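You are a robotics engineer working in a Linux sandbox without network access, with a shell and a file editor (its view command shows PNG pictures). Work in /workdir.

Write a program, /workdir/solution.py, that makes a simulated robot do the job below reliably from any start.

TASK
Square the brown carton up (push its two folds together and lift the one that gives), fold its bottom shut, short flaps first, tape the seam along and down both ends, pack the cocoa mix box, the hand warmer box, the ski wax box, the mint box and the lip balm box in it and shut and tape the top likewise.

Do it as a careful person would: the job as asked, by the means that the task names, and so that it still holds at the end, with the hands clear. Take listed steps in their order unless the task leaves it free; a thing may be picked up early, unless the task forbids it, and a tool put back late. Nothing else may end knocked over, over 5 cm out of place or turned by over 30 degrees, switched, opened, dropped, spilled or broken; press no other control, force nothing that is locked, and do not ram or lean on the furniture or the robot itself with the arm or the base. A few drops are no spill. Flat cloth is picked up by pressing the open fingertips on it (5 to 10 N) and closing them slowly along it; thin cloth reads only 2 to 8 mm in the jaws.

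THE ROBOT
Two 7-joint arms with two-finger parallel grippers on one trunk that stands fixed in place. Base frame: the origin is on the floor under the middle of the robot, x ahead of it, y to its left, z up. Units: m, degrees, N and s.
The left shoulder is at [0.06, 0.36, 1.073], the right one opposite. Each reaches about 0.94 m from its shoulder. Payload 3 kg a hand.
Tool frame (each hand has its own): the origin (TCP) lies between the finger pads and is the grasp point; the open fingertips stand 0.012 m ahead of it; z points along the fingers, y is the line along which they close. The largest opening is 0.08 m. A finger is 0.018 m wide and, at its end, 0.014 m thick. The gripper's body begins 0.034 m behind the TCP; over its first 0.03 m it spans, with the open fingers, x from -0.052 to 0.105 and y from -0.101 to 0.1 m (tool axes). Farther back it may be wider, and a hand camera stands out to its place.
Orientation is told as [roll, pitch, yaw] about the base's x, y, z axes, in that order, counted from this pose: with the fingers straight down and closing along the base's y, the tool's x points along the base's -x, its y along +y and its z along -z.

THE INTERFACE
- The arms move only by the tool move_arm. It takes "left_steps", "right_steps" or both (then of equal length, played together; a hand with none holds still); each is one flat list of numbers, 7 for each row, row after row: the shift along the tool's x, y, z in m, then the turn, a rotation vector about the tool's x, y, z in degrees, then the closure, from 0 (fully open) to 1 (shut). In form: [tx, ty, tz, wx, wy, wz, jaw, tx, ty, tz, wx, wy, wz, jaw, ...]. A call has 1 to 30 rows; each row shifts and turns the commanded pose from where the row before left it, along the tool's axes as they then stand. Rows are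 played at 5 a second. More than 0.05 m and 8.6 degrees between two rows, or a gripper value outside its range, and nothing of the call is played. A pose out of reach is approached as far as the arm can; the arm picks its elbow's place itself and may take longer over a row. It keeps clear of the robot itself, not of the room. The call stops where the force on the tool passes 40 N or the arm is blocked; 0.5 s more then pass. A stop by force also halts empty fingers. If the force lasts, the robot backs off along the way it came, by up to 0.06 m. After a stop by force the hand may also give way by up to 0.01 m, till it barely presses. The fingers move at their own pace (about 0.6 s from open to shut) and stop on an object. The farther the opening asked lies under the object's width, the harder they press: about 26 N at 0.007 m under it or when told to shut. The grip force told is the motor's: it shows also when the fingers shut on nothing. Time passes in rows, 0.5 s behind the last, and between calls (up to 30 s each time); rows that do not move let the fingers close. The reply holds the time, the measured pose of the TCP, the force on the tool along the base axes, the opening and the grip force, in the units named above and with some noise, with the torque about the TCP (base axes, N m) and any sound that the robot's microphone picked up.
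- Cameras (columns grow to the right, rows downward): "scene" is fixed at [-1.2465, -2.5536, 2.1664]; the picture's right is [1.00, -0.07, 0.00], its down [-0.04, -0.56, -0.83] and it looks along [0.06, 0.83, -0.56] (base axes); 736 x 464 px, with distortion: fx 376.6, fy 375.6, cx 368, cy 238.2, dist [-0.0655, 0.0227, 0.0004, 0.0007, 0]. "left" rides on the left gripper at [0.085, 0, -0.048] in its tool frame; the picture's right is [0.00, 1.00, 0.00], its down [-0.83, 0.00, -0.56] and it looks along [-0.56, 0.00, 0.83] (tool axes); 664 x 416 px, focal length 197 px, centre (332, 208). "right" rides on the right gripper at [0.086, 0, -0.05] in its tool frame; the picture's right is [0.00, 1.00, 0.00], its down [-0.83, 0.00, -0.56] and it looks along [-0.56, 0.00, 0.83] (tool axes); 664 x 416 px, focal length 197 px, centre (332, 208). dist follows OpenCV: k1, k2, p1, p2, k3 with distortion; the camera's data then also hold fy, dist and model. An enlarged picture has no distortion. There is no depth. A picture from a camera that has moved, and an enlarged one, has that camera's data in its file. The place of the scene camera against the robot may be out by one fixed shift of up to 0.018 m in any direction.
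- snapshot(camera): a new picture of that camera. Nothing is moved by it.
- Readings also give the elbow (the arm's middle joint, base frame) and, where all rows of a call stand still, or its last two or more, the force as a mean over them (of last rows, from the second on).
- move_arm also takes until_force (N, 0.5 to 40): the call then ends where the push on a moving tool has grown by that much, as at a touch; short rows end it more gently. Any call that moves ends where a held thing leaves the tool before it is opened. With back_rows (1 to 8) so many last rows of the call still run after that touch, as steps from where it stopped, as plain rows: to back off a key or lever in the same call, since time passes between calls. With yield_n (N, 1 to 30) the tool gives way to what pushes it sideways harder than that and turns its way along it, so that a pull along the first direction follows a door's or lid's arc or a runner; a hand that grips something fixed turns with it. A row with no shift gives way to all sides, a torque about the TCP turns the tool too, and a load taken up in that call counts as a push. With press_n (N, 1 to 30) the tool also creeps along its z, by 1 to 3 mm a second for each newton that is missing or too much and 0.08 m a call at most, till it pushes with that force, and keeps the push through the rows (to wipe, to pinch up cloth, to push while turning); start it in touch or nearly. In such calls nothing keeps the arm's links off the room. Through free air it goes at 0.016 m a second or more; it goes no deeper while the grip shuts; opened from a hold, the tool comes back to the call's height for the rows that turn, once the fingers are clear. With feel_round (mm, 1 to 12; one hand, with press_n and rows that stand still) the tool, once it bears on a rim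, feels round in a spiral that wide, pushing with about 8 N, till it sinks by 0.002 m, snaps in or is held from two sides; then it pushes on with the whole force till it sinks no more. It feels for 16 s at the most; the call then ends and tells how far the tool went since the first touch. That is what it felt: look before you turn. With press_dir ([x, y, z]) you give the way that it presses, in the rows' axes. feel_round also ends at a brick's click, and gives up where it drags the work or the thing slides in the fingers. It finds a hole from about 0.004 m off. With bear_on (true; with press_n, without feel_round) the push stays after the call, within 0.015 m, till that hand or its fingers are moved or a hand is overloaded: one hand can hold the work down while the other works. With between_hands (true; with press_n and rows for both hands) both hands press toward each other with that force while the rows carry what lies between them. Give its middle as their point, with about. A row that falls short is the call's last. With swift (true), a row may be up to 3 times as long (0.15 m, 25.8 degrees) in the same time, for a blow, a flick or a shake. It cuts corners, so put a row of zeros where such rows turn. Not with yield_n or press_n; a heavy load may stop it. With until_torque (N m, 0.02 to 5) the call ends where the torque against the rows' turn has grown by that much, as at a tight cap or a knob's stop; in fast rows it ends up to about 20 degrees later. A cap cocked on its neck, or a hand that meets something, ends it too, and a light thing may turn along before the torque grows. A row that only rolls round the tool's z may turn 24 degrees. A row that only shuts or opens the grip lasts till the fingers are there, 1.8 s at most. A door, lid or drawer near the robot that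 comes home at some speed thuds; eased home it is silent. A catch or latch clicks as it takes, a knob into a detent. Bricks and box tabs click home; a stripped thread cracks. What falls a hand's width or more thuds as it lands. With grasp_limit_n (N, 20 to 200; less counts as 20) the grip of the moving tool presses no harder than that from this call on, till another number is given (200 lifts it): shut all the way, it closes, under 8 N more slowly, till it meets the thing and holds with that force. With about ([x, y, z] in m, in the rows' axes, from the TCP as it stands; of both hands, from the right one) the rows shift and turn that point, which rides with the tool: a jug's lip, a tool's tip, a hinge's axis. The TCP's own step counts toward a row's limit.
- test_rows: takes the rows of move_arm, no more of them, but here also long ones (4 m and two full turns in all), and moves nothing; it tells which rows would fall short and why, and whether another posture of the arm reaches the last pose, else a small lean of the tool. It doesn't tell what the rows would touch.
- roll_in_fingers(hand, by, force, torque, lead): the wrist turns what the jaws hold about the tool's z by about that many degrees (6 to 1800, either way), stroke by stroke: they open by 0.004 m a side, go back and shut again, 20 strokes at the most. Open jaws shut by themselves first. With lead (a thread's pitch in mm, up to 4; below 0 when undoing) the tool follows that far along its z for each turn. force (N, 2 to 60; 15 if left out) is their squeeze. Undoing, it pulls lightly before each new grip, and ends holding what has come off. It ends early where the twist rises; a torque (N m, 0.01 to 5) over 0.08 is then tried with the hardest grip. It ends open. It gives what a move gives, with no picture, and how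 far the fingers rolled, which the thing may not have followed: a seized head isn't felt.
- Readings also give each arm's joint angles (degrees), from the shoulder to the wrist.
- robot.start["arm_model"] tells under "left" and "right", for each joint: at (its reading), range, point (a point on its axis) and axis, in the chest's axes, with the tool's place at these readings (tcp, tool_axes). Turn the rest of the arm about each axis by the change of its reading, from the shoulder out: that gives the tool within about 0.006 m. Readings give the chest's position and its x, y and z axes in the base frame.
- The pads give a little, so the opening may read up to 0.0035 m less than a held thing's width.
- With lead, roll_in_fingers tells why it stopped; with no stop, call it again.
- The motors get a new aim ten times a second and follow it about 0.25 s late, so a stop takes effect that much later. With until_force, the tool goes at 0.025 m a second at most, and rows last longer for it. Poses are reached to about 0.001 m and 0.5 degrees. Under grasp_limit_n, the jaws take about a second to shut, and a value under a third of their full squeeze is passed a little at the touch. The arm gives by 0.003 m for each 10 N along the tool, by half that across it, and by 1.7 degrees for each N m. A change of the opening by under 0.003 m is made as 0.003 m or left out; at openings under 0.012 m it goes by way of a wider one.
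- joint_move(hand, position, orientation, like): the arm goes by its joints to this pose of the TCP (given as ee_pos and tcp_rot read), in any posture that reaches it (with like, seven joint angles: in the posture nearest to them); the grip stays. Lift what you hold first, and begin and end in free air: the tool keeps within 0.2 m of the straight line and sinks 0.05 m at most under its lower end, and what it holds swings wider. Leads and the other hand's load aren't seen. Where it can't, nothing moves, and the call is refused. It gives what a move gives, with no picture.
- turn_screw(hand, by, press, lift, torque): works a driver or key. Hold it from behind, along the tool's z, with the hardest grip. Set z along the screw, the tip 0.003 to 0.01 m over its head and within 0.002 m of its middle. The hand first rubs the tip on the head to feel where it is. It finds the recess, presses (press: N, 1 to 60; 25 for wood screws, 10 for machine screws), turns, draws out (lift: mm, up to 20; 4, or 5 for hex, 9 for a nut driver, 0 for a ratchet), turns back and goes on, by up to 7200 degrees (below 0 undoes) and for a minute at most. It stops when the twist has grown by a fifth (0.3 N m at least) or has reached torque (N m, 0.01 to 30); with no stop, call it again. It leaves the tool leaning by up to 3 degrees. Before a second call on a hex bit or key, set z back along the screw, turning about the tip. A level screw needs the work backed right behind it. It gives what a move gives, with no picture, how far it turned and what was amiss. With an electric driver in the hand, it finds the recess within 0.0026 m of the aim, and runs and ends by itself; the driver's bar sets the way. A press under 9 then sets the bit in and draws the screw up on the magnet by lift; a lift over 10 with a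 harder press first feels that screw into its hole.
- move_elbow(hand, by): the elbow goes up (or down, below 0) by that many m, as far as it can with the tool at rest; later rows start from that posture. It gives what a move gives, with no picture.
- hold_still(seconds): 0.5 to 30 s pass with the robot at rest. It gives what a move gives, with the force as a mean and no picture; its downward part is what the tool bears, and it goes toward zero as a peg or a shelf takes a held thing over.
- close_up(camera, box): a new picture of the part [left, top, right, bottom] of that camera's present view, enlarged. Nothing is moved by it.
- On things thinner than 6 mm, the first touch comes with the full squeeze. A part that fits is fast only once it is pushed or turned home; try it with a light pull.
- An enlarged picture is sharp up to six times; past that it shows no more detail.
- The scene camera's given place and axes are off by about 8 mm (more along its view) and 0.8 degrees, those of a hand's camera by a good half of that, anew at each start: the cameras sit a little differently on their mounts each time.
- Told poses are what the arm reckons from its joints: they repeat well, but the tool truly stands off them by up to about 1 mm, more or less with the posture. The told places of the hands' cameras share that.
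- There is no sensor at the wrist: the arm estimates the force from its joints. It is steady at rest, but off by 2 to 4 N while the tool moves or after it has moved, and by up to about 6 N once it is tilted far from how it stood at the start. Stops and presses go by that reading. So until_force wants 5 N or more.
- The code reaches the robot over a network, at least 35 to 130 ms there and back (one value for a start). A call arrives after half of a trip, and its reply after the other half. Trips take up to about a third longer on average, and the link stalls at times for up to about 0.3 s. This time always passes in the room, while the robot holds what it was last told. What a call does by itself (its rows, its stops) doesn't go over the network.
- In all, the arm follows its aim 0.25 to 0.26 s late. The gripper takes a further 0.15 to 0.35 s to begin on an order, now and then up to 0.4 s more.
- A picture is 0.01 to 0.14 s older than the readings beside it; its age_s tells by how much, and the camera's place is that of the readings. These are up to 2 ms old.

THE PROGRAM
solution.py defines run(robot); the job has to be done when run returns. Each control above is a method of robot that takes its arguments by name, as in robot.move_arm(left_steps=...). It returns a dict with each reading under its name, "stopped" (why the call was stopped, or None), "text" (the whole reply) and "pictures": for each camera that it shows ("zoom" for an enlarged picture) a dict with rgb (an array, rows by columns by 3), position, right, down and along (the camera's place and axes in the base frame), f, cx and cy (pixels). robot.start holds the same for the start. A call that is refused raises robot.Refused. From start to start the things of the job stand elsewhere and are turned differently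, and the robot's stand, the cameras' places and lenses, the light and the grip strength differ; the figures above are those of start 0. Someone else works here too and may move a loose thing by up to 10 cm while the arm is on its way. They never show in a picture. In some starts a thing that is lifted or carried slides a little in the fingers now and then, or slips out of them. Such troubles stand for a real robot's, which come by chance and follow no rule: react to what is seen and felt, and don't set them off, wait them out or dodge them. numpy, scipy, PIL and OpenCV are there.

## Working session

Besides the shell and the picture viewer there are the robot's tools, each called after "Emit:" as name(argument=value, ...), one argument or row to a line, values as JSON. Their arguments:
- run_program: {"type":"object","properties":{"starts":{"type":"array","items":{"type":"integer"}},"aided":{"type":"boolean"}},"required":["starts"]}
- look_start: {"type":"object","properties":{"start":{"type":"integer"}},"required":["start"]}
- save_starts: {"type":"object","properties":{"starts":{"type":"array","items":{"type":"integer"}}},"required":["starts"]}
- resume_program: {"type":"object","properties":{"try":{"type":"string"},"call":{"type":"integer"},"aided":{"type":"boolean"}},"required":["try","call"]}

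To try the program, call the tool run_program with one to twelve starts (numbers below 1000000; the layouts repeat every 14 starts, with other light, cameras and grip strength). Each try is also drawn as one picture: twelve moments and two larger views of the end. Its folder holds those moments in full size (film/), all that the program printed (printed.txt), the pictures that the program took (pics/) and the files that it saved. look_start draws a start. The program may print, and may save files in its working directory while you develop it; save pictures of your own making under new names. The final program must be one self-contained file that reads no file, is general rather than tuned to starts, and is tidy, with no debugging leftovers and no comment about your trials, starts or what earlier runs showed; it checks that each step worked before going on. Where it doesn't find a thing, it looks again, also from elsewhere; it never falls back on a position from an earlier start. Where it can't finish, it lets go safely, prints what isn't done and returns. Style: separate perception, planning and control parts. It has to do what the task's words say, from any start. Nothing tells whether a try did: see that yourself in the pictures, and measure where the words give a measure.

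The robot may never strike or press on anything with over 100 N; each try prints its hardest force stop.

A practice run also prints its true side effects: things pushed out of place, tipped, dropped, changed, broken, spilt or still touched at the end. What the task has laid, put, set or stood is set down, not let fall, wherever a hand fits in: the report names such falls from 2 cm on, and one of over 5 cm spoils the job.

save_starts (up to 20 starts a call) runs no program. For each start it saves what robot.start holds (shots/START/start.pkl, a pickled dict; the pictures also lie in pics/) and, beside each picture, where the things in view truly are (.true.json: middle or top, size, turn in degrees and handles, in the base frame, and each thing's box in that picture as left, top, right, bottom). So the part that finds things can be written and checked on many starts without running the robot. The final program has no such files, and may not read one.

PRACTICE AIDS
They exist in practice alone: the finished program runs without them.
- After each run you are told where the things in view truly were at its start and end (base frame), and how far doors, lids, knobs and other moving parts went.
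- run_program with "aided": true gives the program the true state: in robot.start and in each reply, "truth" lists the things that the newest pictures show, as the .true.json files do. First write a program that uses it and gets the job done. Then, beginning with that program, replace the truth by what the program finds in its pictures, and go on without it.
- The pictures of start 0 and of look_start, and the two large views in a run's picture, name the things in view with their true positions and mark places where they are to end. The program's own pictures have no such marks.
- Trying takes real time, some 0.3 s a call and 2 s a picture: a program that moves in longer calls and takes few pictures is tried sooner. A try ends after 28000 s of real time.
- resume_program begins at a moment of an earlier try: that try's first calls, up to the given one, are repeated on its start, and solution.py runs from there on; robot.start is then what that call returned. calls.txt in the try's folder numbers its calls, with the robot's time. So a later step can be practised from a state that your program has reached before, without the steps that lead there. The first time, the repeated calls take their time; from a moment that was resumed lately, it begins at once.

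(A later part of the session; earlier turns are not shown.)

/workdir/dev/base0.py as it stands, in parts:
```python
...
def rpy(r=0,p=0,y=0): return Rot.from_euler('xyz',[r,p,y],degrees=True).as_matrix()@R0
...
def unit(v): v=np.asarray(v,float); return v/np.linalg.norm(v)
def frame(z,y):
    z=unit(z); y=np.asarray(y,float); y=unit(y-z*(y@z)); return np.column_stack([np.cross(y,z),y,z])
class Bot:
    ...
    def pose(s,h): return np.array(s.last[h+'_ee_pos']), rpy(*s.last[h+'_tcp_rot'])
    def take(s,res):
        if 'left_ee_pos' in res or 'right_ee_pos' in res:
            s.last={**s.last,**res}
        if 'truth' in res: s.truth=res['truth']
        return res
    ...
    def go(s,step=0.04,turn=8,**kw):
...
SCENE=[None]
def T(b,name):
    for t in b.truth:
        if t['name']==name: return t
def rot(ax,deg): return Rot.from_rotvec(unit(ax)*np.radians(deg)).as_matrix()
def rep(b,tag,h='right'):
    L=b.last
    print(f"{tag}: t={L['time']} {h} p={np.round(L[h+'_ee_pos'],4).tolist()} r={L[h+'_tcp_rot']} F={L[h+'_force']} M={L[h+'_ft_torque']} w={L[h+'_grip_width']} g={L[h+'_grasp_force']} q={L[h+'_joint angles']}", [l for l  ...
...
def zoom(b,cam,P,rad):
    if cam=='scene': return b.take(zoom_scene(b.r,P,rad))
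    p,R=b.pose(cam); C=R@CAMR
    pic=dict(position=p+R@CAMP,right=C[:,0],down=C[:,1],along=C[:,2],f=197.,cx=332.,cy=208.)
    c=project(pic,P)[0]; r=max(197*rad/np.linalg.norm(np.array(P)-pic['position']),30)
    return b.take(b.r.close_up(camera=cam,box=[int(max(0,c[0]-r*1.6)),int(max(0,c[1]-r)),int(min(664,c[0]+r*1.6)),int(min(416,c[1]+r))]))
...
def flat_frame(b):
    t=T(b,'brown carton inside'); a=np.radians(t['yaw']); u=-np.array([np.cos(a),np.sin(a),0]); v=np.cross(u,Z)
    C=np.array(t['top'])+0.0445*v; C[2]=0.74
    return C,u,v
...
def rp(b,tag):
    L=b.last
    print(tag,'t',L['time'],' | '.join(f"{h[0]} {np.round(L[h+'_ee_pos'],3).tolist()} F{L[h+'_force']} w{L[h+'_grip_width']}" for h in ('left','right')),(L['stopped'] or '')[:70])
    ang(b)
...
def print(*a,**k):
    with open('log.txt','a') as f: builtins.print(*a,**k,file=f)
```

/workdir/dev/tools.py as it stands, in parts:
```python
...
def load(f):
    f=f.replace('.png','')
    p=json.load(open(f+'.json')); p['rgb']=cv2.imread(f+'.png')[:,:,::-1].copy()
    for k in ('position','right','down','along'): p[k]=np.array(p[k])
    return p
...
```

View /workdir/v/a.png

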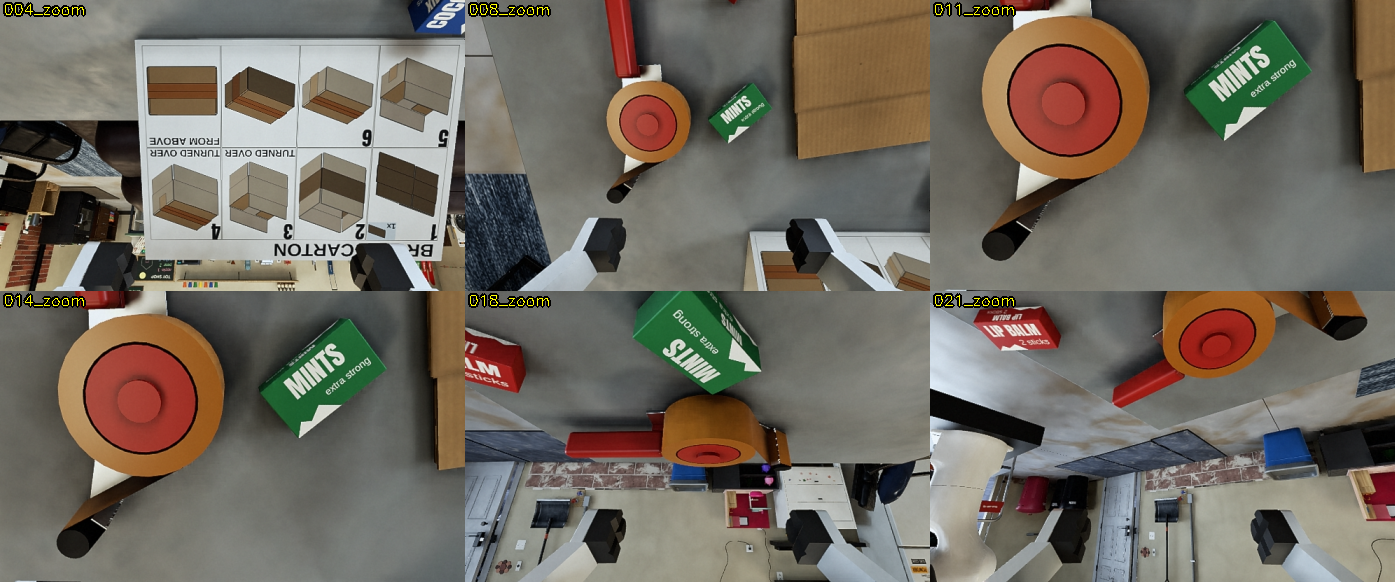

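View /workdir/v/b.png

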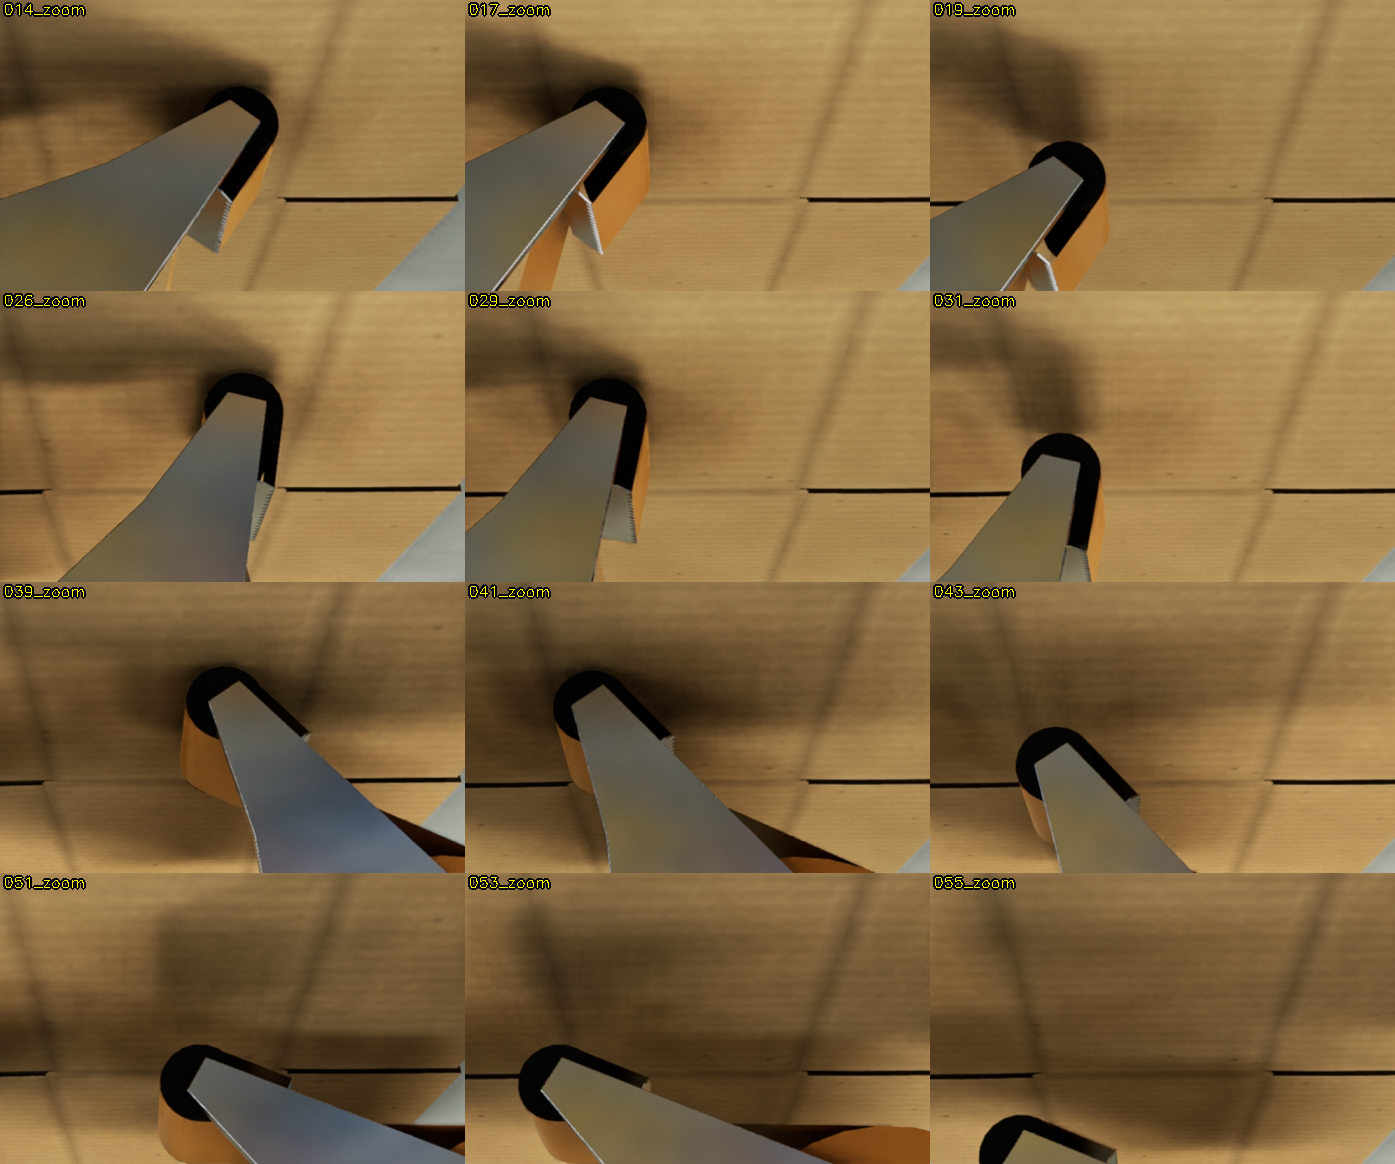

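```bash
cd /workdir; python3 - <<'E'
import pickle,numpy as np
np.set_printoptions(suppress=True,precision=4)
s=pickle.load(open('shots/0/start.pkl','rb'))
print(s.keys())
m=s['arm_model']
print(m.keys())
for h in ('left','right'):
    print(h,m[h].keys() if isinstance(m[h],dict) else type(m[h]))
    print(m[h])
for k in range(14):
    s=pickle.load(open(f'shots/{k}/start.pkl','rb'))
    print(k,s['chest position'],s['chest axes'][0],s['left_ee_pos'],s['right_ee_pos'])
E
```

```text
dict_keys(['stopped', 'text', 'time', 'left_ee_pos', 'left_tcp_rot', 'left_force', 'left_ft_torque', 'left_grip_width', 'left_grasp_force', 'left_joint angles', 'left_elbow', 'right_ee_pos', 'right_tcp_rot', 'right_force', 'right_ft_torque', 'right_grip_width', 'right_grasp_force', 'right_joint angles', 'right_elbow', 'chest position', 'chest axes', 'pictures', 'arm_model'])
dict_keys(['left', 'right'])
left dict_keys(['at', 'range', 'point', 'axis', 'slides', 'tcp', 'tool_axes'])
{'at': [7.97, -6.4, 6.46, 128.05, 0.87, 58.33, 14.01], 'range': [[-164.0, 164.0], [-99.0, 99.0], [-164.0, 164.0], [6.0, 174.0], [-164.0, 164.0], [-33.0, 179.0], [-209.0, 119.0]], 'point': [[0.06, 0.36, 0.0], [0.06, 0.36, 0.0], [0.0251, 0.3649, 0.314], [0.1045, 0.3444, 0.3232], [0.4634, 0.254, 0.1917], [0.4634, 0.254, 0.1917], [0.5488, 0.2328, 0.0847]], 'axis': [[0.0, 0.0, -1.0], [0.1387, 0.9903, 0.0], [0.1105, -0.0155, -0.9938], [0.2485, 0.9686, 0.0125], [-0.8259, 0.2051, 0.5252], [0.2408, 0.9706, -0.0003], [0.0003, 0.0003, 1.0]], 'slides': [False, False, False, False, False, False, False], 'tcp': [0.5487, 0.2328, -0.0153], 'tool_axes': [[-1.0, -0.0014, 0.0003], [-0.0014, 1.0, -0.0003], [-0.0003, -0.0003, -1.0]]}
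right dict_keys(['at', 'range', 'point', 'axis', 'slides', 'tcp', 'tool_axes'])
{'at': [11.19, -13.33, 6.81, 135.21, 1.85, 58.02, 16.86], 'range': [[-164.0, 164.0], [-99.0, 99.0], [-164.0, 164.0], [6.0, 174.0], [-164.0, 164.0], [-33.0, 179.0], [-209.0, 119.0]], 'point': [[0.06, -0.36, 0.0], [0.06, -0.36, 0.0], [-0.0115, -0.3741, 0.3075], [0.0648, -0.3491, 0.3264], [0.4176, -0.2395, 0.1931], [0.4176, -0.2395, 0.1931], [0.5019, -0.214, 0.0861]], 'axis': [[0.0, 0.0, 1.0], [-0.1941, 0.981, 0.0], [-0.2262, -0.0448, 0.9731], [-0.306, 0.9517, -0.0273], [0.812, 0.2459, -0.5293], [-0.2898, 0.9571, 0.0], [0.0004, 0.0002, -1.0]], 'slides': [False, False, False, False, False, False, False], 'tcp': [0.502, -0.2139, -0.0139], 'tool_axes': [[-1.0, 0.0004, -0.0004], [0.0004, 1.0, 0.0002], [0.0004, 0.0002, -1.0]]}
0 [-0.0001, -0.0001, 1.073] [1.0, -0.0004, 0.0] [0.5488, 0.2326, 1.0577] [0.5019, -0.2142, 1.059]
1 [0.0, -0.0001, 1.073] [1.0, 0.0, 0.0] [0.5681, 0.1753, 1.08] [0.5625, -0.3035, 1.0396]
2 [0.0002, 0.0001, 1.0731] [1.0, 0.0, 0.0] [0.509, 0.2001, 1.0371] [0.5914, -0.2902, 1.0554]
3 [-0.0001, -0.0001, 1.073] [1.0, -0.0004, 0.0] [0.5294, 0.2336, 0.9864] [0.6057, -0.1728, 0.981]
4 [0.0, -0.0, 1.073] [1.0, -0.0004, 0.0] [0.5285, 0.2036, 1.0612] [0.5781, -0.2453, 1.0589]
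5 [-0.0001, -0.0001, 1.0729] [1.0, -0.0004, 0.0] [0.6261, 0.2394, 0.9952] [0.6085, -0.2474, 1.0289]
6 [0.0, -0.0, 1.0731] [1.0, 0.0, 0.0] [0.5144, 0.351, 1.0528] [0.6786, -0.1534, 1.0522]
7 [0.0001, 0.0001, 1.073] [1.0, -0.0004, 0.0] [0.4866, 0.1896, 1.012] [0.6357, -0.1826, 1.0686]
8 [0.0001, -0.0, 1.0731] [1.0, -0.0004, 0.0] [0.5062, 0.1783, 1.0406] [0.5796, -0.3261, 1.0785]
9 [-0.0, -0.0, 1.0731] [1.0, -0.0004, 0.0] [0.5335, 0.1796, 1.0637] [0.5754, -0.1976, 1.0614]
10 [-0.0002, -0.0, 1.073] [1.0, -0.0004, 0.0] [0.533, 0.2267, 1.034] [0.6159, -0.3163, 1.0454]
11 [-0.0, -0.0001, 1.073] [1.0, -0.0004, 0.0] [0.4989, 0.3116, 1.0102] [0.5725, -0.1936, 1.0417]
12 [-0.0, -0.0, 1.0729] [1.0, -0.0004, 0.0] [0.4751, 0.2453, 1.02] [0.6548, -0.237, 0.9808]
13 [0.0001, -0.0, 1.0729] [1.0, -0.0004, 0.0] [0.5156, 0.2703, 0.9761] [0.4582, -0.7265, 0.9898]
```

```bash
cd /workdir; cat > dev/kin.py <<'E'
import pickle,numpy as np,sys
sys.path.insert(0,'/workdir/dev')
from base0 import *
import builtins; print=builtins.print
np.set_printoptions(suppress=True,precision=3,linewidth=200)
M=pickle.load(open('/workdir/shots/0/start.pkl','rb'))['arm_model']; CH=np.array([0,0,1.073])
def rodr(a,t):
    K=np.array([[0,-a[2],a[1]],[a[2],0,-a[0]],[-a[1],a[0],0]]); return np.eye(3)+np.sin(t)*K+(1-np.cos(t))*K@K
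class Arm:
    def __init__(s,h):
        m=M[h]; s.at=np.array(m['at']); s.rng=np.array(m['range']); s.pt=np.array(m['point'])+CH
        s.ax=np.array([unit(a) for a in m['axis']]); s.tcp=np.array(m['tcp'])+CH; s.R=Rot.from_matrix(np.array(m['tool_axes']).T).as_matrix()
    def fk(s,q):
        R=np.eye(3); t=np.zeros(3); P=[];A=[]
        for i in range(7):
            P.append(R@s.pt[i]+t); A.append(R@s.ax[i])
            Q=rodr(s.ax[i],np.radians(q[i]-s.at[i])); t=t+R@(s.pt[i]-Q@s.pt[i]); R=R@Q
        return R@s.tcp+t,R@s.R,np.array(P),np.array(A)
    def ik(s,p,R,q,it=60):
        q=np.array(q,float); mid=s.rng.mean(1); half=(s.rng[:,1]-s.rng[:,0])/2
        for k in range(it):
            pp,RR,P,A=s.fk(q); e=np.r_[p-pp,0.3*Rot.from_matrix(R@RR.T).as_rotvec()]
            J=np.vstack([np.cross(A,pp-P).T,0.3*A.T]); Ji=J.T@np.linalg.inv(J@J.T+1e-4*np.eye(6))
            x=(q-mid)/half; g=-0.1*(x**7)-0.004*np.radians(q-s.at)*np.array([1,0,3,0,1,0,0])
            d=Ji@e+(np.eye(7)-np.linalg.pinv(J)@J)@g*(k<it-8); d*=min(1,0.3/np.abs(d).max())
            q=np.clip(q+np.degrees(d),s.rng[:,0],s.rng[:,1])
        pp,RR,P,A=s.fk(q)
        return q,np.linalg.norm(p-pp)+0.3*Rot.from_matrix(R@RR.T).magnitude(),P
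    def follow(s,ways,q=None,verbose=True,tags=None):
        q=s.at.copy() if q is None else q; p,R=s.fk(q)[:2]; out=[]
        for n,(p1,R1,*_) in enumerate(ways):
            rv=Rot.from_matrix(R.T@R1).as_rotvec(); k=int(max(np.linalg.norm(p1-p)/0.05,np.linalg.norm(rv)/0.25))+1
            for i in range(1,k+1): q,e,P=s.ik(p+(p1-p)*i/k,R@Rot.from_rotvec(rv*i/k).as_matrix(),q,12 if i<k else 40)
            p,R=np.array(p1),R1; mg=np.minimum(q-s.rng[:,0],s.rng[:,1]-q)
            out.append((q.copy(),e,mg.min(),P))
            if verbose: print(tags[n] if tags else n,'tcp',p,'q',q.round(0),'err %.3f'%e,'margin %.0f j%d'%(mg.min(),mg.argmin()+1),'wrist',P[4],'elbow',P[3])
        return out
L,Rt=Arm('left'),Arm('right')
E
python3 - <<'E'
import sys; sys.path.insert(0,'/workdir/dev')
from kin import *
for a in (L,Rt):
    for q4 in (6,15,20,26,30,40,60): 
        q=a.at.copy(); q[3]=q4; P=a.fk(q)[2]; print(q4,round(np.linalg.norm(P[4]-P[0]),3),end='; ')
    print()
# gun in hand: grasp at roller+(-0.18,0.0325), tool tilt t toward nose
def gunpose(P,phi,d,tilt=0,ga=-0.18):
    W=np.column_stack([d,np.cross(Z,d),Z]); Gw=W@rot(Y,phi)@rot(X,90)
    return P+Gw@np.array([ga,0.0325,0]),Gw@rpy(0,-tilt,0)
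print(rpy(0,-30,0)[:,2])
for yaw in (0,-30,-45,-60,-90):
  for tilt in (0,30):
    d=rot(Z,yaw)@X; c=np.array([0.70,-0.03,0.916])
    print('yaw',yaw,'tilt',tilt)
    ws=[gunpose(c+0.1*Z,60,d,tilt),gunpose(c+0.122*d-0.05*Z,105,d,tilt),gunpose(c+0.11*d+0.012*Z,90,d,tilt),gunpose(c-0.11*d+0.012*Z,45,d,tilt),gunpose(c-0.122*d-0.05*Z,25,d,tilt),gunpose(c-0.122*d-0.05*Z,70,d,tilt)]
    Rt.follow(ws)
E
```

```text
6 0.708; 15 0.716; 20 0.718; 26 0.719; 30 0.719; 40 0.715; 60 0.69; 
6 0.708; 15 0.716; 20 0.718; 26 0.719; 30 0.719; 40 0.715; 60 0.69; 
[ 0.5    0.    -0.866]
yaw 0 tilt 0
0 tcp [ 0.638 -0.03   1.188] q [  8.  12.   6. 109.  96.  77.  28.] err 0.000 margin 65 j4 wrist [ 0.564 -0.237  1.235] elbow [ 0.205 -0.33   1.364]
1 tcp [ 0.9   -0.03   1.031] q [ 5. 81. 25. 21. 65. 75. 94.] err 0.057 margin 15 j4 wrist [ 0.768 -0.237  1.05 ] elbow [ 0.38  -0.297  1.047]
2 tcp [ 0.842 -0.03   1.108] q [ 9. 85. 32.  6. 58. 79. 91.] err 0.022 margin 0 j4 wrist [ 0.755 -0.231  1.098] elbow [ 0.37  -0.268  1.03 ]
3 tcp [ 0.486 -0.03   1.078] q [164.  99.  70.   6.  90. 129. 119.] err 1.787 margin 0 j1 wrist [-0.619 -0.205  0.949] elbow [-0.257 -0.35   0.996]
4 tcp [ 0.429 -0.03   0.972] q [164.  71.  67.   6.  80.  75. 119.] err 2.059 margin 0 j1 wrist [-0.596 -0.211  1.293] elbow [-0.258 -0.348  1.147]
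5 tcp [ 0.547 -0.03   1.046] q [164.  97.  83.   6.  90. 151. 119.] err 1.728 margin 0 j1 wrist [-0.625 -0.206  0.981] elbow [-0.263 -0.353  1.025]
yaw 0 tilt 30
0 tcp [ 0.638 -0.03   1.188] q [ 15.   3.   7. 112.  78.  46.  45.] err 0.000 margin 62 j4 wrist [ 0.506 -0.178  1.294] elbow [ 0.152 -0.324  1.384]
1 tcp [ 0.9   -0.03   1.031] q [  5.  81.  44.  14.  14.  82. 111.] err 0.101 margin 8 j4 wrist [ 0.763 -0.238  1.113] elbow [ 0.376 -0.276  1.062]
2 tcp [ 0.842 -0.03   1.108] q [  1.  70.  48.  27.  13.  73. 102.] err 0.002 margin 17 j7 wrist [ 0.754 -0.218  1.196] elbow [ 0.375 -0.295  1.128]
3 tcp [ 0.486 -0.03   1.078] q [-25. -22.  54. 145. 118.  51.   6.] err 0.000 margin 29 j4 wrist [ 0.352 -0.166  1.198] elbow [ 0.022 -0.27   1.385]
4 tcp [ 0.429 -0.03   0.972] q [-14.  -7.  49. 156. 145.  56. -48.] err 0.000 margin 18 j4 wrist [ 0.316 -0.18   1.096] elbow [ 0.091 -0.304  1.393]
5 tcp [ 0.547 -0.03   1.046] q [ -6.   2.  33. 131.  91.  44.  33.] err 0.000 margin 43 j4 wrist [ 0.444 -0.173  1.187] elbow [ 0.142 -0.324  1.387]
yaw -30 tilt 0
0 tcp [0.646 0.001 1.188] q [ 19.   5.   8. 116. 127.  44.  12.] err 0.000 margin 37 j5 wrist [ 0.492 -0.149  1.253] elbow [ 0.159 -0.315  1.381]
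1 tcp [ 0.873 -0.13   1.031] q [  0.  48.  11.  75. 107.  55.  64.] err 0.000 margin 51 j2 wrist [ 0.712 -0.276  1.089] elbow [ 0.349 -0.343  1.224]
2 tcp [ 0.823 -0.101  1.108] q [ -1.  34.  16.  88. 108.  51.  49.] err 0.000 margin 56 j5 wrist [ 0.662 -0.247  1.166] elbow [ 0.303 -0.343  1.291]
3 tcp [0.514 0.077 1.078] q [ 15.   4.  25. 133. 153.  49. -28.] err 0.000 margin 11 j5 wrist [ 0.389 -0.089  1.162] elbow [ 0.143 -0.302  1.383]
4 tcp [0.465 0.106 0.972] q [ 16.  17.  28. 137. 161.  61. -64.] err 0.000 margin 3 j5 wrist [ 0.36  -0.073  1.059] elbow [ 0.202 -0.278  1.355]
5 tcp [0.567 0.047 1.046] q [  7.  12.  27. 129. 145.  52.  -3.] err 0.000 margin 19 j5 wrist [ 0.441 -0.12   1.13 ] elbow [ 0.191 -0.307  1.368]
yaw -30 tilt 30
0 tcp [0.646 0.001 1.188] q [ 24.   6.  14. 111.  91.   5.  51.] err 0.000 margin 38 j6 wrist [ 0.454 -0.063  1.285] elbow [ 0.153 -0.297  1.38 ]
1 tcp [ 0.873 -0.13   1.031] q [ 7. 48.  2. 65. 69. 53. 98.] err 0.000 margin 21 j7 wrist [ 0.728 -0.261  1.144] elbow [ 0.348 -0.32   1.222]
2 tcp [ 0.823 -0.101  1.108] q [12. 31.  3. 84. 70. 40. 87.] err 0.000 margin 32 j7 wrist [ 0.659 -0.21   1.216] elbow [ 0.288 -0.308  1.301]
3 tcp [0.514 0.077 1.078] q [123.  23. -80. 120. 164.  13. -16.] err 0.036 margin 0 j5 wrist [0.352 0.013 1.22 ] elbow [ 0.052 -0.2    1.357]
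4 tcp [0.465 0.106 0.972] q [138.  99. -81. 126. 164.  24.  47.] err 0.006 margin 0 j2 wrist [0.244 0.061 0.98 ] elbow [-0.116 -0.092  1.011]
5 tcp [0.567 0.047 1.046] q [116.  40. -82. 124. 131.  36.  53.] err 0.000 margin 33 j5 wrist [ 0.389 -0.027  1.162] elbow [ 0.041 -0.134  1.308]
yaw -45 tilt 0
0 tcp [0.656 0.014 1.188] q [ 24.   6.   7. 112. 152.  31.  -6.] err 0.000 margin 12 j5 wrist [ 0.485 -0.108  1.269] elbow [ 0.162 -0.304  1.378]
1 tcp [ 0.841 -0.171  1.031] q [ -2.  37.  12.  92. 126.  48.  49.] err 0.000 margin 38 j5 wrist [ 0.66  -0.283  1.105] elbow [ 0.314 -0.351  1.278]
2 tcp [ 0.801 -0.131  1.108] q [ -1.  25.  15.  99. 129.  42.  35.] err 0.000 margin 35 j5 wrist [ 0.619 -0.242  1.18 ] elbow [ 0.267 -0.341  1.325]
3 tcp [0.548 0.122 1.078] q [ 24.  12.  21. 122. 164.  43. -49.] err 0.100 margin 0 j5 wrist [ 0.405 -0.03   1.164] elbow [ 0.175 -0.276  1.367]
4 tcp [0.508 0.162 0.972] q [ -21.   67.   73.  123.  164.   56. -122.] err 0.056 margin 0 j5 wrist [ 0.413 -0.037  1.019] elbow [ 0.368 -0.394  1.176]
5 tcp [0.592 0.078 1.046] q [-34.  53.  77. 120. 164.  39. -64.] err 0.041 margin 0 j5 wrist [ 0.488 -0.111  1.109] elbow [ 0.323 -0.439  1.249]
yaw -45 tilt 30
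0 tcp [0.656 0.014 1.188] q [ 44.  12.  -1. 107.  82. -12.  71.] err 0.000 margin 21 j6 wrist [ 0.443 -0.006  1.258] elbow [ 0.165 -0.262  1.366]
1 tcp [ 0.841 -0.171  1.031] q [ 9. 35.  0. 86. 82. 38. 92.] err 0.000 margin 27 j7 wrist [ 0.672 -0.258  1.152] elbow [ 0.307 -0.319  1.283]
2 tcp [ 0.801 -0.131  1.108] q [15. 24.  3. 95. 79. 24. 86.] err 0.000 margin 33 j7 wrist [ 0.614 -0.193  1.217] elbow [ 0.255 -0.305  1.329]
3 tcp [0.548 0.122 1.078] q [117.  58. -76. 106. 135.   3.  56.] err 0.000 margin 29 j5 wrist [0.329 0.122 1.129] elbow [ 0.003 -0.076  1.224]
4 tcp [0.508 0.162 0.972] q [122.  90. -75. 102. 134.  -3.  72.] err 0.000 margin 9 j2 wrist [0.284 0.151 0.949] elbow [-0.038 -0.049  1.05 ]
5 tcp [0.592 0.078 1.046] q [109.  46. -72. 112. 133.  17.  65.] err 0.000 margin 31 j5 wrist [0.392 0.05  1.146] elbow [ 0.055 -0.103  1.275]
yaw -60 tilt 0
0 tcp [0.669 0.024 1.188] q [ 46.   9. -14. 107. 164.  26. -31.] err 0.110 margin 0 j5 wrist [ 0.491 -0.082  1.275] elbow [ 0.165 -0.28   1.372]
1 tcp [ 0.8   -0.203  1.031] q [ 12.  27.  -4. 107. 151.  48.  38.] err 0.000 margin 13 j5 wrist [ 0.604 -0.277  1.113] elbow [ 0.272 -0.32   1.318]
2 tcp [ 0.771 -0.153  1.108] q [ 14.  17.  -0. 109. 154.  39.  21.] err 0.000 margin 10 j5 wrist [ 0.576 -0.23   1.19 ] elbow [ 0.228 -0.317  1.35 ]
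3 tcp [0.593 0.156 1.078] q [ 24.  21.  24. 114. 164.  48. -69.] err 0.266 margin 0 j5 wrist [0.422 0.011 1.143] elbow [ 0.212 -0.255  1.342]
4 tcp [0.564 0.205 0.972] q [ -15.   99.   84.  109.  164.   65. -153.] err 0.040 margin 0 j2 wrist [0.431 0.025 0.982] elbow [ 0.381 -0.363  1.015]
5 tcp [0.623 0.103 1.046] q [ -31.   99.   91.  116.  164.   55. -117.] err 0.097 margin 0 j2 wrist [ 0.487 -0.077  1.045] elbow [ 0.37  -0.451  1.025]
yaw -60 tilt 30
0 tcp [0.669 0.024 1.188] q [105.  49. -81. 106.  81.  10. 114.] err 0.000 margin 5 j7 wrist [0.445 0.017 1.211] elbow [ 0.076 -0.101  1.272]
1 tcp [ 0.8   -0.203  1.031] q [ 37.  29. -31. 100. 107.  34.  87.] err 0.000 margin 32 j7 wrist [ 0.618 -0.242  1.159] elbow [ 0.258 -0.263  1.314]
2 tcp [ 0.771 -0.153  1.108] q [ 37.  20. -19. 102.  96.  13.  84.] err 0.000 margin 35 j7 wrist [ 0.576 -0.165  1.22 ] elbow [ 0.22  -0.273  1.344]
3 tcp [0.593 0.156 1.078] q [ 84.  51. -38.  73. 124. -33.  52.] err 0.005 margin 0 j6 wrist [0.383 0.214 1.135] elbow [ 0.14  -0.081  1.223]
4 tcp [0.564 0.205 0.972] q [ 85.  79. -48.  48. 138. -33.  39.] err 0.114 margin 0 j6 wrist [0.348 0.281 0.99 ] elbow [ 0.149 -0.046  1.079]
5 tcp [0.623 0.103 1.046] q [ 91.  45. -50.  93. 123.  -9.  77.] err 0.000 margin 24 j6 wrist [0.416 0.124 1.131] elbow [ 0.12  -0.1    1.261]
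yaw -90 tilt 0
0 tcp [0.7   0.032 1.188] q [ 49.  13. -11. 114. 164.  49. -69.] err 0.486 margin 0 j5 wrist [ 0.458 -0.045  1.2  ] elbow [ 0.171 -0.258  1.363]
1 tcp [ 0.7   -0.23   1.031] q [ -1.  11.  16. 134. 164.  56.   2.] err 0.245 margin 0 j5 wrist [ 0.477 -0.255  1.105] elbow [ 0.198 -0.34   1.368]
2 tcp [ 0.7   -0.172  1.108] q [  0.   5.  20. 129. 164.  48. -21.] err 0.300 margin 0 j5 wrist [ 0.475 -0.211  1.171] elbow [ 0.166 -0.331  1.381]
3 tcp [0.7   0.184 1.078] q [   1.   99.  101.   85.  164.   84. -144.] err 0.088 margin 0 j2 wrist [0.49  0.098 1.09 ] elbow [ 0.373 -0.274  1.039]
4 tcp [0.7   0.241 0.972] q [  13.   99.   93.   66.  164.   80. -153.] err 0.090 margin 0 j2 wrist [0.496 0.154 1.009] elbow [ 0.346 -0.208  1.028]
5 tcp [0.7   0.123 1.046] q [ -11.   99.   95.   98.  164.   86. -117.] err 0.093 margin 0 j2 wrist [0.492 0.036 1.059] elbow [ 0.383 -0.341  1.03 ]
yaw -90 tilt 30
0 tcp [0.7   0.032 1.188] q [ -5.  29.  58.  92. -94.  67. 119.] err 0.659 margin 0 j7 wrist [ 0.502 -0.003  1.289] elbow [ 0.258 -0.308  1.328]
1 tcp [ 0.7   -0.23   1.031] q [ -28.   99.  121.  138. -164.  134.  119.] err 1.005 margin 0 j2 wrist [ 0.321 -0.112  1.265] elbow [ 0.375 -0.447  1.066]
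2 tcp [ 0.7   -0.172  1.108] q [ -23.   99.  123.  134. -164.  128.  119.] err 0.883 margin 0 j2 wrist [ 0.327 -0.093  1.278] elbow [ 0.381 -0.421  1.068]
3 tcp [0.7   0.184 1.078] q [  10.   99.  113.   85. -164.   98.  119.] err 0.589 margin 0 j2 wrist [0.434 0.135 1.182] elbow [ 0.358 -0.229  1.056]
4 tcp [0.7   0.241 0.972] q [  25.   99.  100.   55. -164.   91.  119.] err 0.516 margin 0 j2 wrist [0.467 0.206 1.036] elbow [ 0.311 -0.154  1.037]
5 tcp [0.7   0.123 1.046] q [   1.   99.  115.  102. -164.  104.  119.] err 0.769 margin 0 j2 wrist [0.396 0.077 1.221] elbow [ 0.376 -0.28   1.058]
```

```bash
cd /workdir; cat > dev/steps.py <<'E'
rad=np.radians
def cs(d): return np.cos(rad(d))
def sn(d): return np.sin(rad(d))
def square(b,hold=60):
    C,u,v=flat_frame(b)
    def RL(t): return frame(-Z*cs(t)-u*sn(t),v)
    def RR(t): return frame(-Z*cs(t)+u*sn(t),v)
    pl=C+0.122*u+0.014*Z; pr=C-0.277*u+0.015*Z
    b.go(left=(pl+0.08*Z,RL(0),0.5),right=(pr+0.08*Z,RR(20),0.5))
    b.go(left=(pl,),right=(pr,),step=0.015); rp(b,'down')
    b.go(right=(pr+0.03*u,),until_force=8); rp(b,'pushed')
    l0,Rl=b.cmd['left']; r0,Rr=b.pose('right')
    H=C+u*((l0-C)@u-0.009-0.225)+0.003*Z
    def folds(th,be): return H+0.222*(u*cs(be)+Z*sn(be)), H+0.151*(-u*cs(th-be)+Z*sn(th-be))
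    fl,fr=folds(2,0); ol=Rl.T@(l0-fl); orr=Rr.T@(r0-fr)
    def hands(th,be,tl,tr,gap=0):
        fl,fr=folds(th,be); d=unit(fl-fr)
        return (fl+gap*d+RL(tl)@ol,RL(tl)),(fr+(0.003-gap)*d+RR(tr)@orr,RR(tr))
    st=[np.array([2,0,0,20,0.])]
    def to(*a,n=4):
        a=np.array(a,float); w=[hands(*(st[0]+(a-st[0])*k/n)) for k in range(1,n+1)]; st[0]=a
        b.go(left=[x[0] for x in w],right=[x[1] for x in w],step=0.012); rp(b,str(a.tolist()))
    to(2,0,0,20,-0.005,n=2); to(15,0,0,20,-0.006);to(30,0,0,20,-0.006); to(50,0,0,15,-0.004)
    to(70,14,15,20,0); to(90,25,28,22,0); to(120,40,35,25,0); to(133,48,42,32,0)
    for k in range(hold//30): b.take(b.r.hold_still(seconds=30))
    to(120,40,35,25,0); to(100,28,35,25,0); to(92,18,35,25,0)
    l,r=b.cmd['left'][0],b.cmd['right'][0]
    for k in range(1,7):
        b.go(left=(l+0.004*k*u,),step=0.002); rp(b,f'out {k}')
    b.go(left=(l+0.05*u+0.03*Z,),right=(r-0.04*u+0.03*Z,),step=0.01); rp(b,'free')
    return u,v
def lying(b):
    t=T(b,'brown carton inside'); a=rad(t['yaw']); u=-np.array([np.cos(a),np.sin(a),0]); v=np.cross(u,Z)
    C=np.array(t['top'])+0.0445*v; C[2]=0.74
    return C,u,v
def sq_poses(G,n,half,roll,al=20):
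    """hands on both sides of G along n (n points to the left hand); roll 0: camera up"""
    out={}
    for h,s in (('left',1),('right',-1)):
        up=rot(n,roll)@Z; inn=-s*n
        z=inn*cs(al)-up*sn(al); x=up*cs(al)+inn*sn(al); R=np.column_stack([x,np.cross(z,x),z])
        out[h]=(G-inn*(half+0.012*cs(al)+0.009*sn(al)),R)
    return out
def flip(b,G,n,half,roll0,centre,rest_z,end_xy,lift,al=20):
    P=sq_poses(G,n,half+0.025,roll0,al)
    b.go(left=(P['left'][0]+0.06*Z+0.02*n,P['left'][1],0.5),right=(P['right'][0]+0.06*Z-0.02*n,P['right'][1],0.5)); rp(b,'pre')
    b.go(**P,step=0.02); rp(b,'beside'); rep(b,'','left'); rep(b,'','right')
    b.go(**sq_poses(G,n,half+0.004,roll0,al),step=0.005); rp(b,'near')
    b.go(**sq_poses(G,n,half-0.004,roll0,al),step=0.002); rp(b,'squeezed')
    zoom(b,'scene',G,0.3)
    w=[]
    c1=np.array([end_xy[0],end_xy[1],rest_z])
    for k in range(0,11):
        a=9*k; c=centre+(c1-centre)*k/10; c[2]=0.74+lift
        w.append(sq_poses(c+rot(n,a)@(G-centre),n,half-0.004,roll0+a,al))
    b.go(left=w[0]['left'],right=w[0]['right'],step=0.015); rp(b,'lifted')
    b.go(left=[x['left'] for x in w[1:]],right=[x['right'] for x in w[1:]],turn=5); rp(b,'turned'); rep(b,'','left'); rep(b,'','right')
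    zoom(b,'scene',G,0.3)
    G1=c1+rot(n,90)@(G-centre)
    b.go(**sq_poses(G1+0.002*Z,n,half-0.004,roll0+90,al),step=0.008); rp(b,'lowered')
    b.go(**sq_poses(G1+0.002*Z,n,half+0.02,roll0+90,al),step=0.004); rp(b,'released')
    zoom(b,'scene',G,0.3)
    P=sq_poses(G1+0.16*Z,n,half+0.08,roll0+90,al); b.go(**P)
E
cat dev/base0.py dev/steps.py - > solution.py <<'E'
def run(robot):
    b=Bot(robot); SCENE[0]=robot.start['pictures']['scene']
    u,v=square(b)
    C,u,v=lying(b); th=T(b,'brown carton left wall')['now']
    zoom(b,'scene',C+0.08*Z,0.3)
    centre=C+0.075*Z-u*0.075*cs(th)
    G=centre+0.035*Z-0.015*v-u*0.035*cs(th)
    flip(b,G,u,0.113,-30,centre,0.74+0.1265,(0.68,C[1]-0.07),0.17)
    zoom(b,'scene',C+0.08*Z,0.3); rp(b,'end')
E
python3 -c "
import sys; sys.path.insert(0,'dev')
from base0 import *
import builtins
builtins.print(rot(Y,90)@Z)"; python3 -c "
import json
for k in (3,5,7,2):
    d=json.load(open([f for f in __import__('glob').glob(f'shots/{k}/pics/*scene.true.json')][0]))
    print(k,[(t['name'],t.get('centre',t.get('top')),t.get('yaw')) for t in d['things'] if 'flap' not in t['name'] and 'wall' not in t['name']])"
```

```text
[1.00000000e+00 0.00000000e+00 2.22044605e-16]
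3 [('brown carton', [0.679, 0.067, 0.742], -81.0), ('cocoa mix box', [0.898, 0.119, 0.758], 177.0), ('brown carton inside', [0.635, 0.06, 0.818], -81.0), ('hand warmer box', [0.858, 0.254, 0.758], 3.0), ('ski wax box', [0.712, 0.27, 0.754], 112.0), ('mint box', [0.772, -0.265, 0.752], 131.0), ('lip balm box', [0.588, -0.274, 0.751], -33.0), ('red tape gun', [0.743, -0.401, 0.769], 2.0)]
5 [('brown carton', [0.722, -0.046, 0.742], -89.0), ('cocoa mix box', [0.803, 0.141, 0.758], 126.0), ('brown carton inside', [0.678, -0.047, 0.818], -89.0), ('hand warmer box', [0.748, 0.326, 0.758], 120.0), ('ski wax box', [0.673, 0.176, 0.754], -122.0), ('mint box', [0.762, -0.386, 0.752], -169.0), ('lip balm box', [0.857, -0.359, 0.751], 71.0), ('red tape gun', [0.712, -0.542, 0.769], 4.0)]
7 [('cocoa mix box', [0.813, 0.282, 0.758], -103.0), ('brown carton inside', [0.666, 0.018, 0.818], -108.0), ('hand warmer box', [0.639, 0.277, 0.758], -156.0), ('ski wax box', [0.701, 0.181, 0.754], 1.0), ('mint box', [0.604, -0.312, 0.752], 21.0), ('lip balm box', [0.898, -0.24, 0.751], -64.0), ('red tape gun', [0.744, -0.477, 0.769], -12.0)]
2 [('cocoa mix box', [0.808, 0.173, 0.758], 16.0), ('brown carton inside', [0.694, 0.0, 0.818], -94.0), ('hand warmer box', [0.797, 0.358, 0.758], 83.0), ('ski wax box', [0.679, 0.274, 0.754], 168.0), ('mint box', [0.651, -0.325, 0.752], 24.0), ('lip balm box', [0.774, -0.324, 0.751], 139.0), ('red tape gun', [0.834, -0.473, 0.769], -12.0)]
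```

Emit:
run_program(
  starts=[5],
  aided=true,
)

```text
start 5: the program ran to its end; ended at 114 s after 37 calls; force stops 0; side effects: none; picture: runs/013_start5/film.png
truly, at the start (base frame, m): brown carton middle [0.722, -0.046, 0.742], turned -89.0 degrees; cocoa mix box middle [0.803, 0.141, 0.758], turned 126.0 degrees; brown carton inside top [0.678, -0.047, 0.818], turned -89.0 degrees; hand warmer box middle [0.748, 0.326, 0.758], turned 120.0 degrees; ski wax box middle [0.673, 0.176, 0.754], turned -122.0 degrees; mint box middle [0.762, -0.386, 0.752], turned -169.0 degrees; lip balm box middle [0.857, -0.359, 0.751], turned 71.0 degrees; brown carton back bottom flap middle [0.637, -0.198, 0.751], turned to 0.0 degrees (shut 90.0, open 0.0); brown carton back wall middle [0.725, -0.196, 0.751], turned to 178.0 degrees (shut 90.0, open 0.0); brown carton back top flap middle [0.814, -0.194, 0.751], turned to 0.0 degrees (shut 90.0, open 0.0); brown carton front bottom flap middle [0.634, -0.048, 0.742], turned to 0.0 degrees (shut 90.0, open 0.0); brown carton left bottom flap middle [0.637, -0.013, 0.748], turned to 0.0 degrees (shut 90.0, open 0.0); brown carton left wall middle [0.722, -0.011, 0.748], turned to 2.0 degrees (shut 90.0, open 0.0); brown carton left top flap middle [0.807, -0.01, 0.748], turned to 0.0 degrees (shut 90.0, open 0.0); brown carton front top flap middle [0.811, -0.045, 0.742], turned to 0.0 degrees (shut 90.0, open 0.0); red tape gun middle [0.712, -0.542, 0.769], turned 4.0 degrees
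truly, at the end (base frame, m): brown carton middle [0.674, -0.022, 0.742], turned -77.0 degrees; cocoa mix box middle [0.803, 0.141, 0.758], turned 127.0 degrees; brown carton inside top [0.63, -0.032, 0.818], turned -77.0 degrees; hand warmer box middle [0.748, 0.326, 0.758], turned 120.0 degrees; ski wax box middle [0.673, 0.176, 0.754], turned -122.0 degrees; mint box middle [0.762, -0.386, 0.752], turned -169.0 degrees; lip balm box middle [0.857, -0.359, 0.751], turned 71.0 degrees; brown carton left top flap middle [0.739, 0.07, 0.81], turned to 1.6 degrees (shut 90.0, open 0.0); brown carton back top flap middle [0.777, -0.072, 0.876], turned to 0.1 degrees (shut 90.0, open 0.0); brown carton left wall middle [0.656, 0.052, 0.81], turned to 60.8 degrees (shut 90.0, open 0.0); brown carton back wall middle [0.691, -0.092, 0.876], turned to 119.2 degrees (shut 90.0, open 0.0); brown carton left bottom flap middle [0.573, 0.032, 0.81], turned to 0.0 degrees (shut 90.0, open 0.0); brown carton right wall middle [0.708, -0.166, 0.808], turned to 60.8 degrees (shut 90.0, open 0.0); brown carton right bottom flap middle [0.626, -0.185, 0.808], turned to -0.0 degrees (shut 90.0, open 0.0); brown carton back bottom flap middle [0.604, -0.113, 0.876], turned to 0.1 degrees (shut 90.0, open 0.0); brown carton right top flap middle [0.791, -0.146, 0.808], turned to -0.0 degrees (shut 90.0, open 0.0)
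truly, parts that move: brown carton back bottom flap turns from 90 (shut) to 0 (open) degrees: 0 at the start, 0 to 0.1 on the way, 0.1 at the end; brown carton back wall turns from 90 (shut) to 0 (open) degrees: 178 at the start, 45 to 178 on the way, 119.2 at the end; brown carton back top flap turns from 90 (shut) to 0 (open) degrees: 0 at the start, 0 to 0.1 on the way, 0.1 at the end; brown carton front bottom flap turns from 90 (shut) to 0 (open) degrees: 0 at the start, 0 to 0 on the way, 0 at the end; brown carton left bottom flap turns from 90 (shut) to 0 (open) degrees: 0 at the start, 0 to 0 on the way, 0 at the end; brown carton left wall turns from 90 (shut) to 0 (open) degrees: 2 at the start, 2 to 135 on the way, 60.8 at the end; brown carton left top flap turns from 90 (shut) to 0 (open) degrees: 0 at the start, 0 to 2.8 on the way, 1.6 at the end; brown carton front top flap turns from 90 (shut) to 0 (open) degrees: 0 at the start, -0.1 to 0.9 on the way, 0 at the end
```

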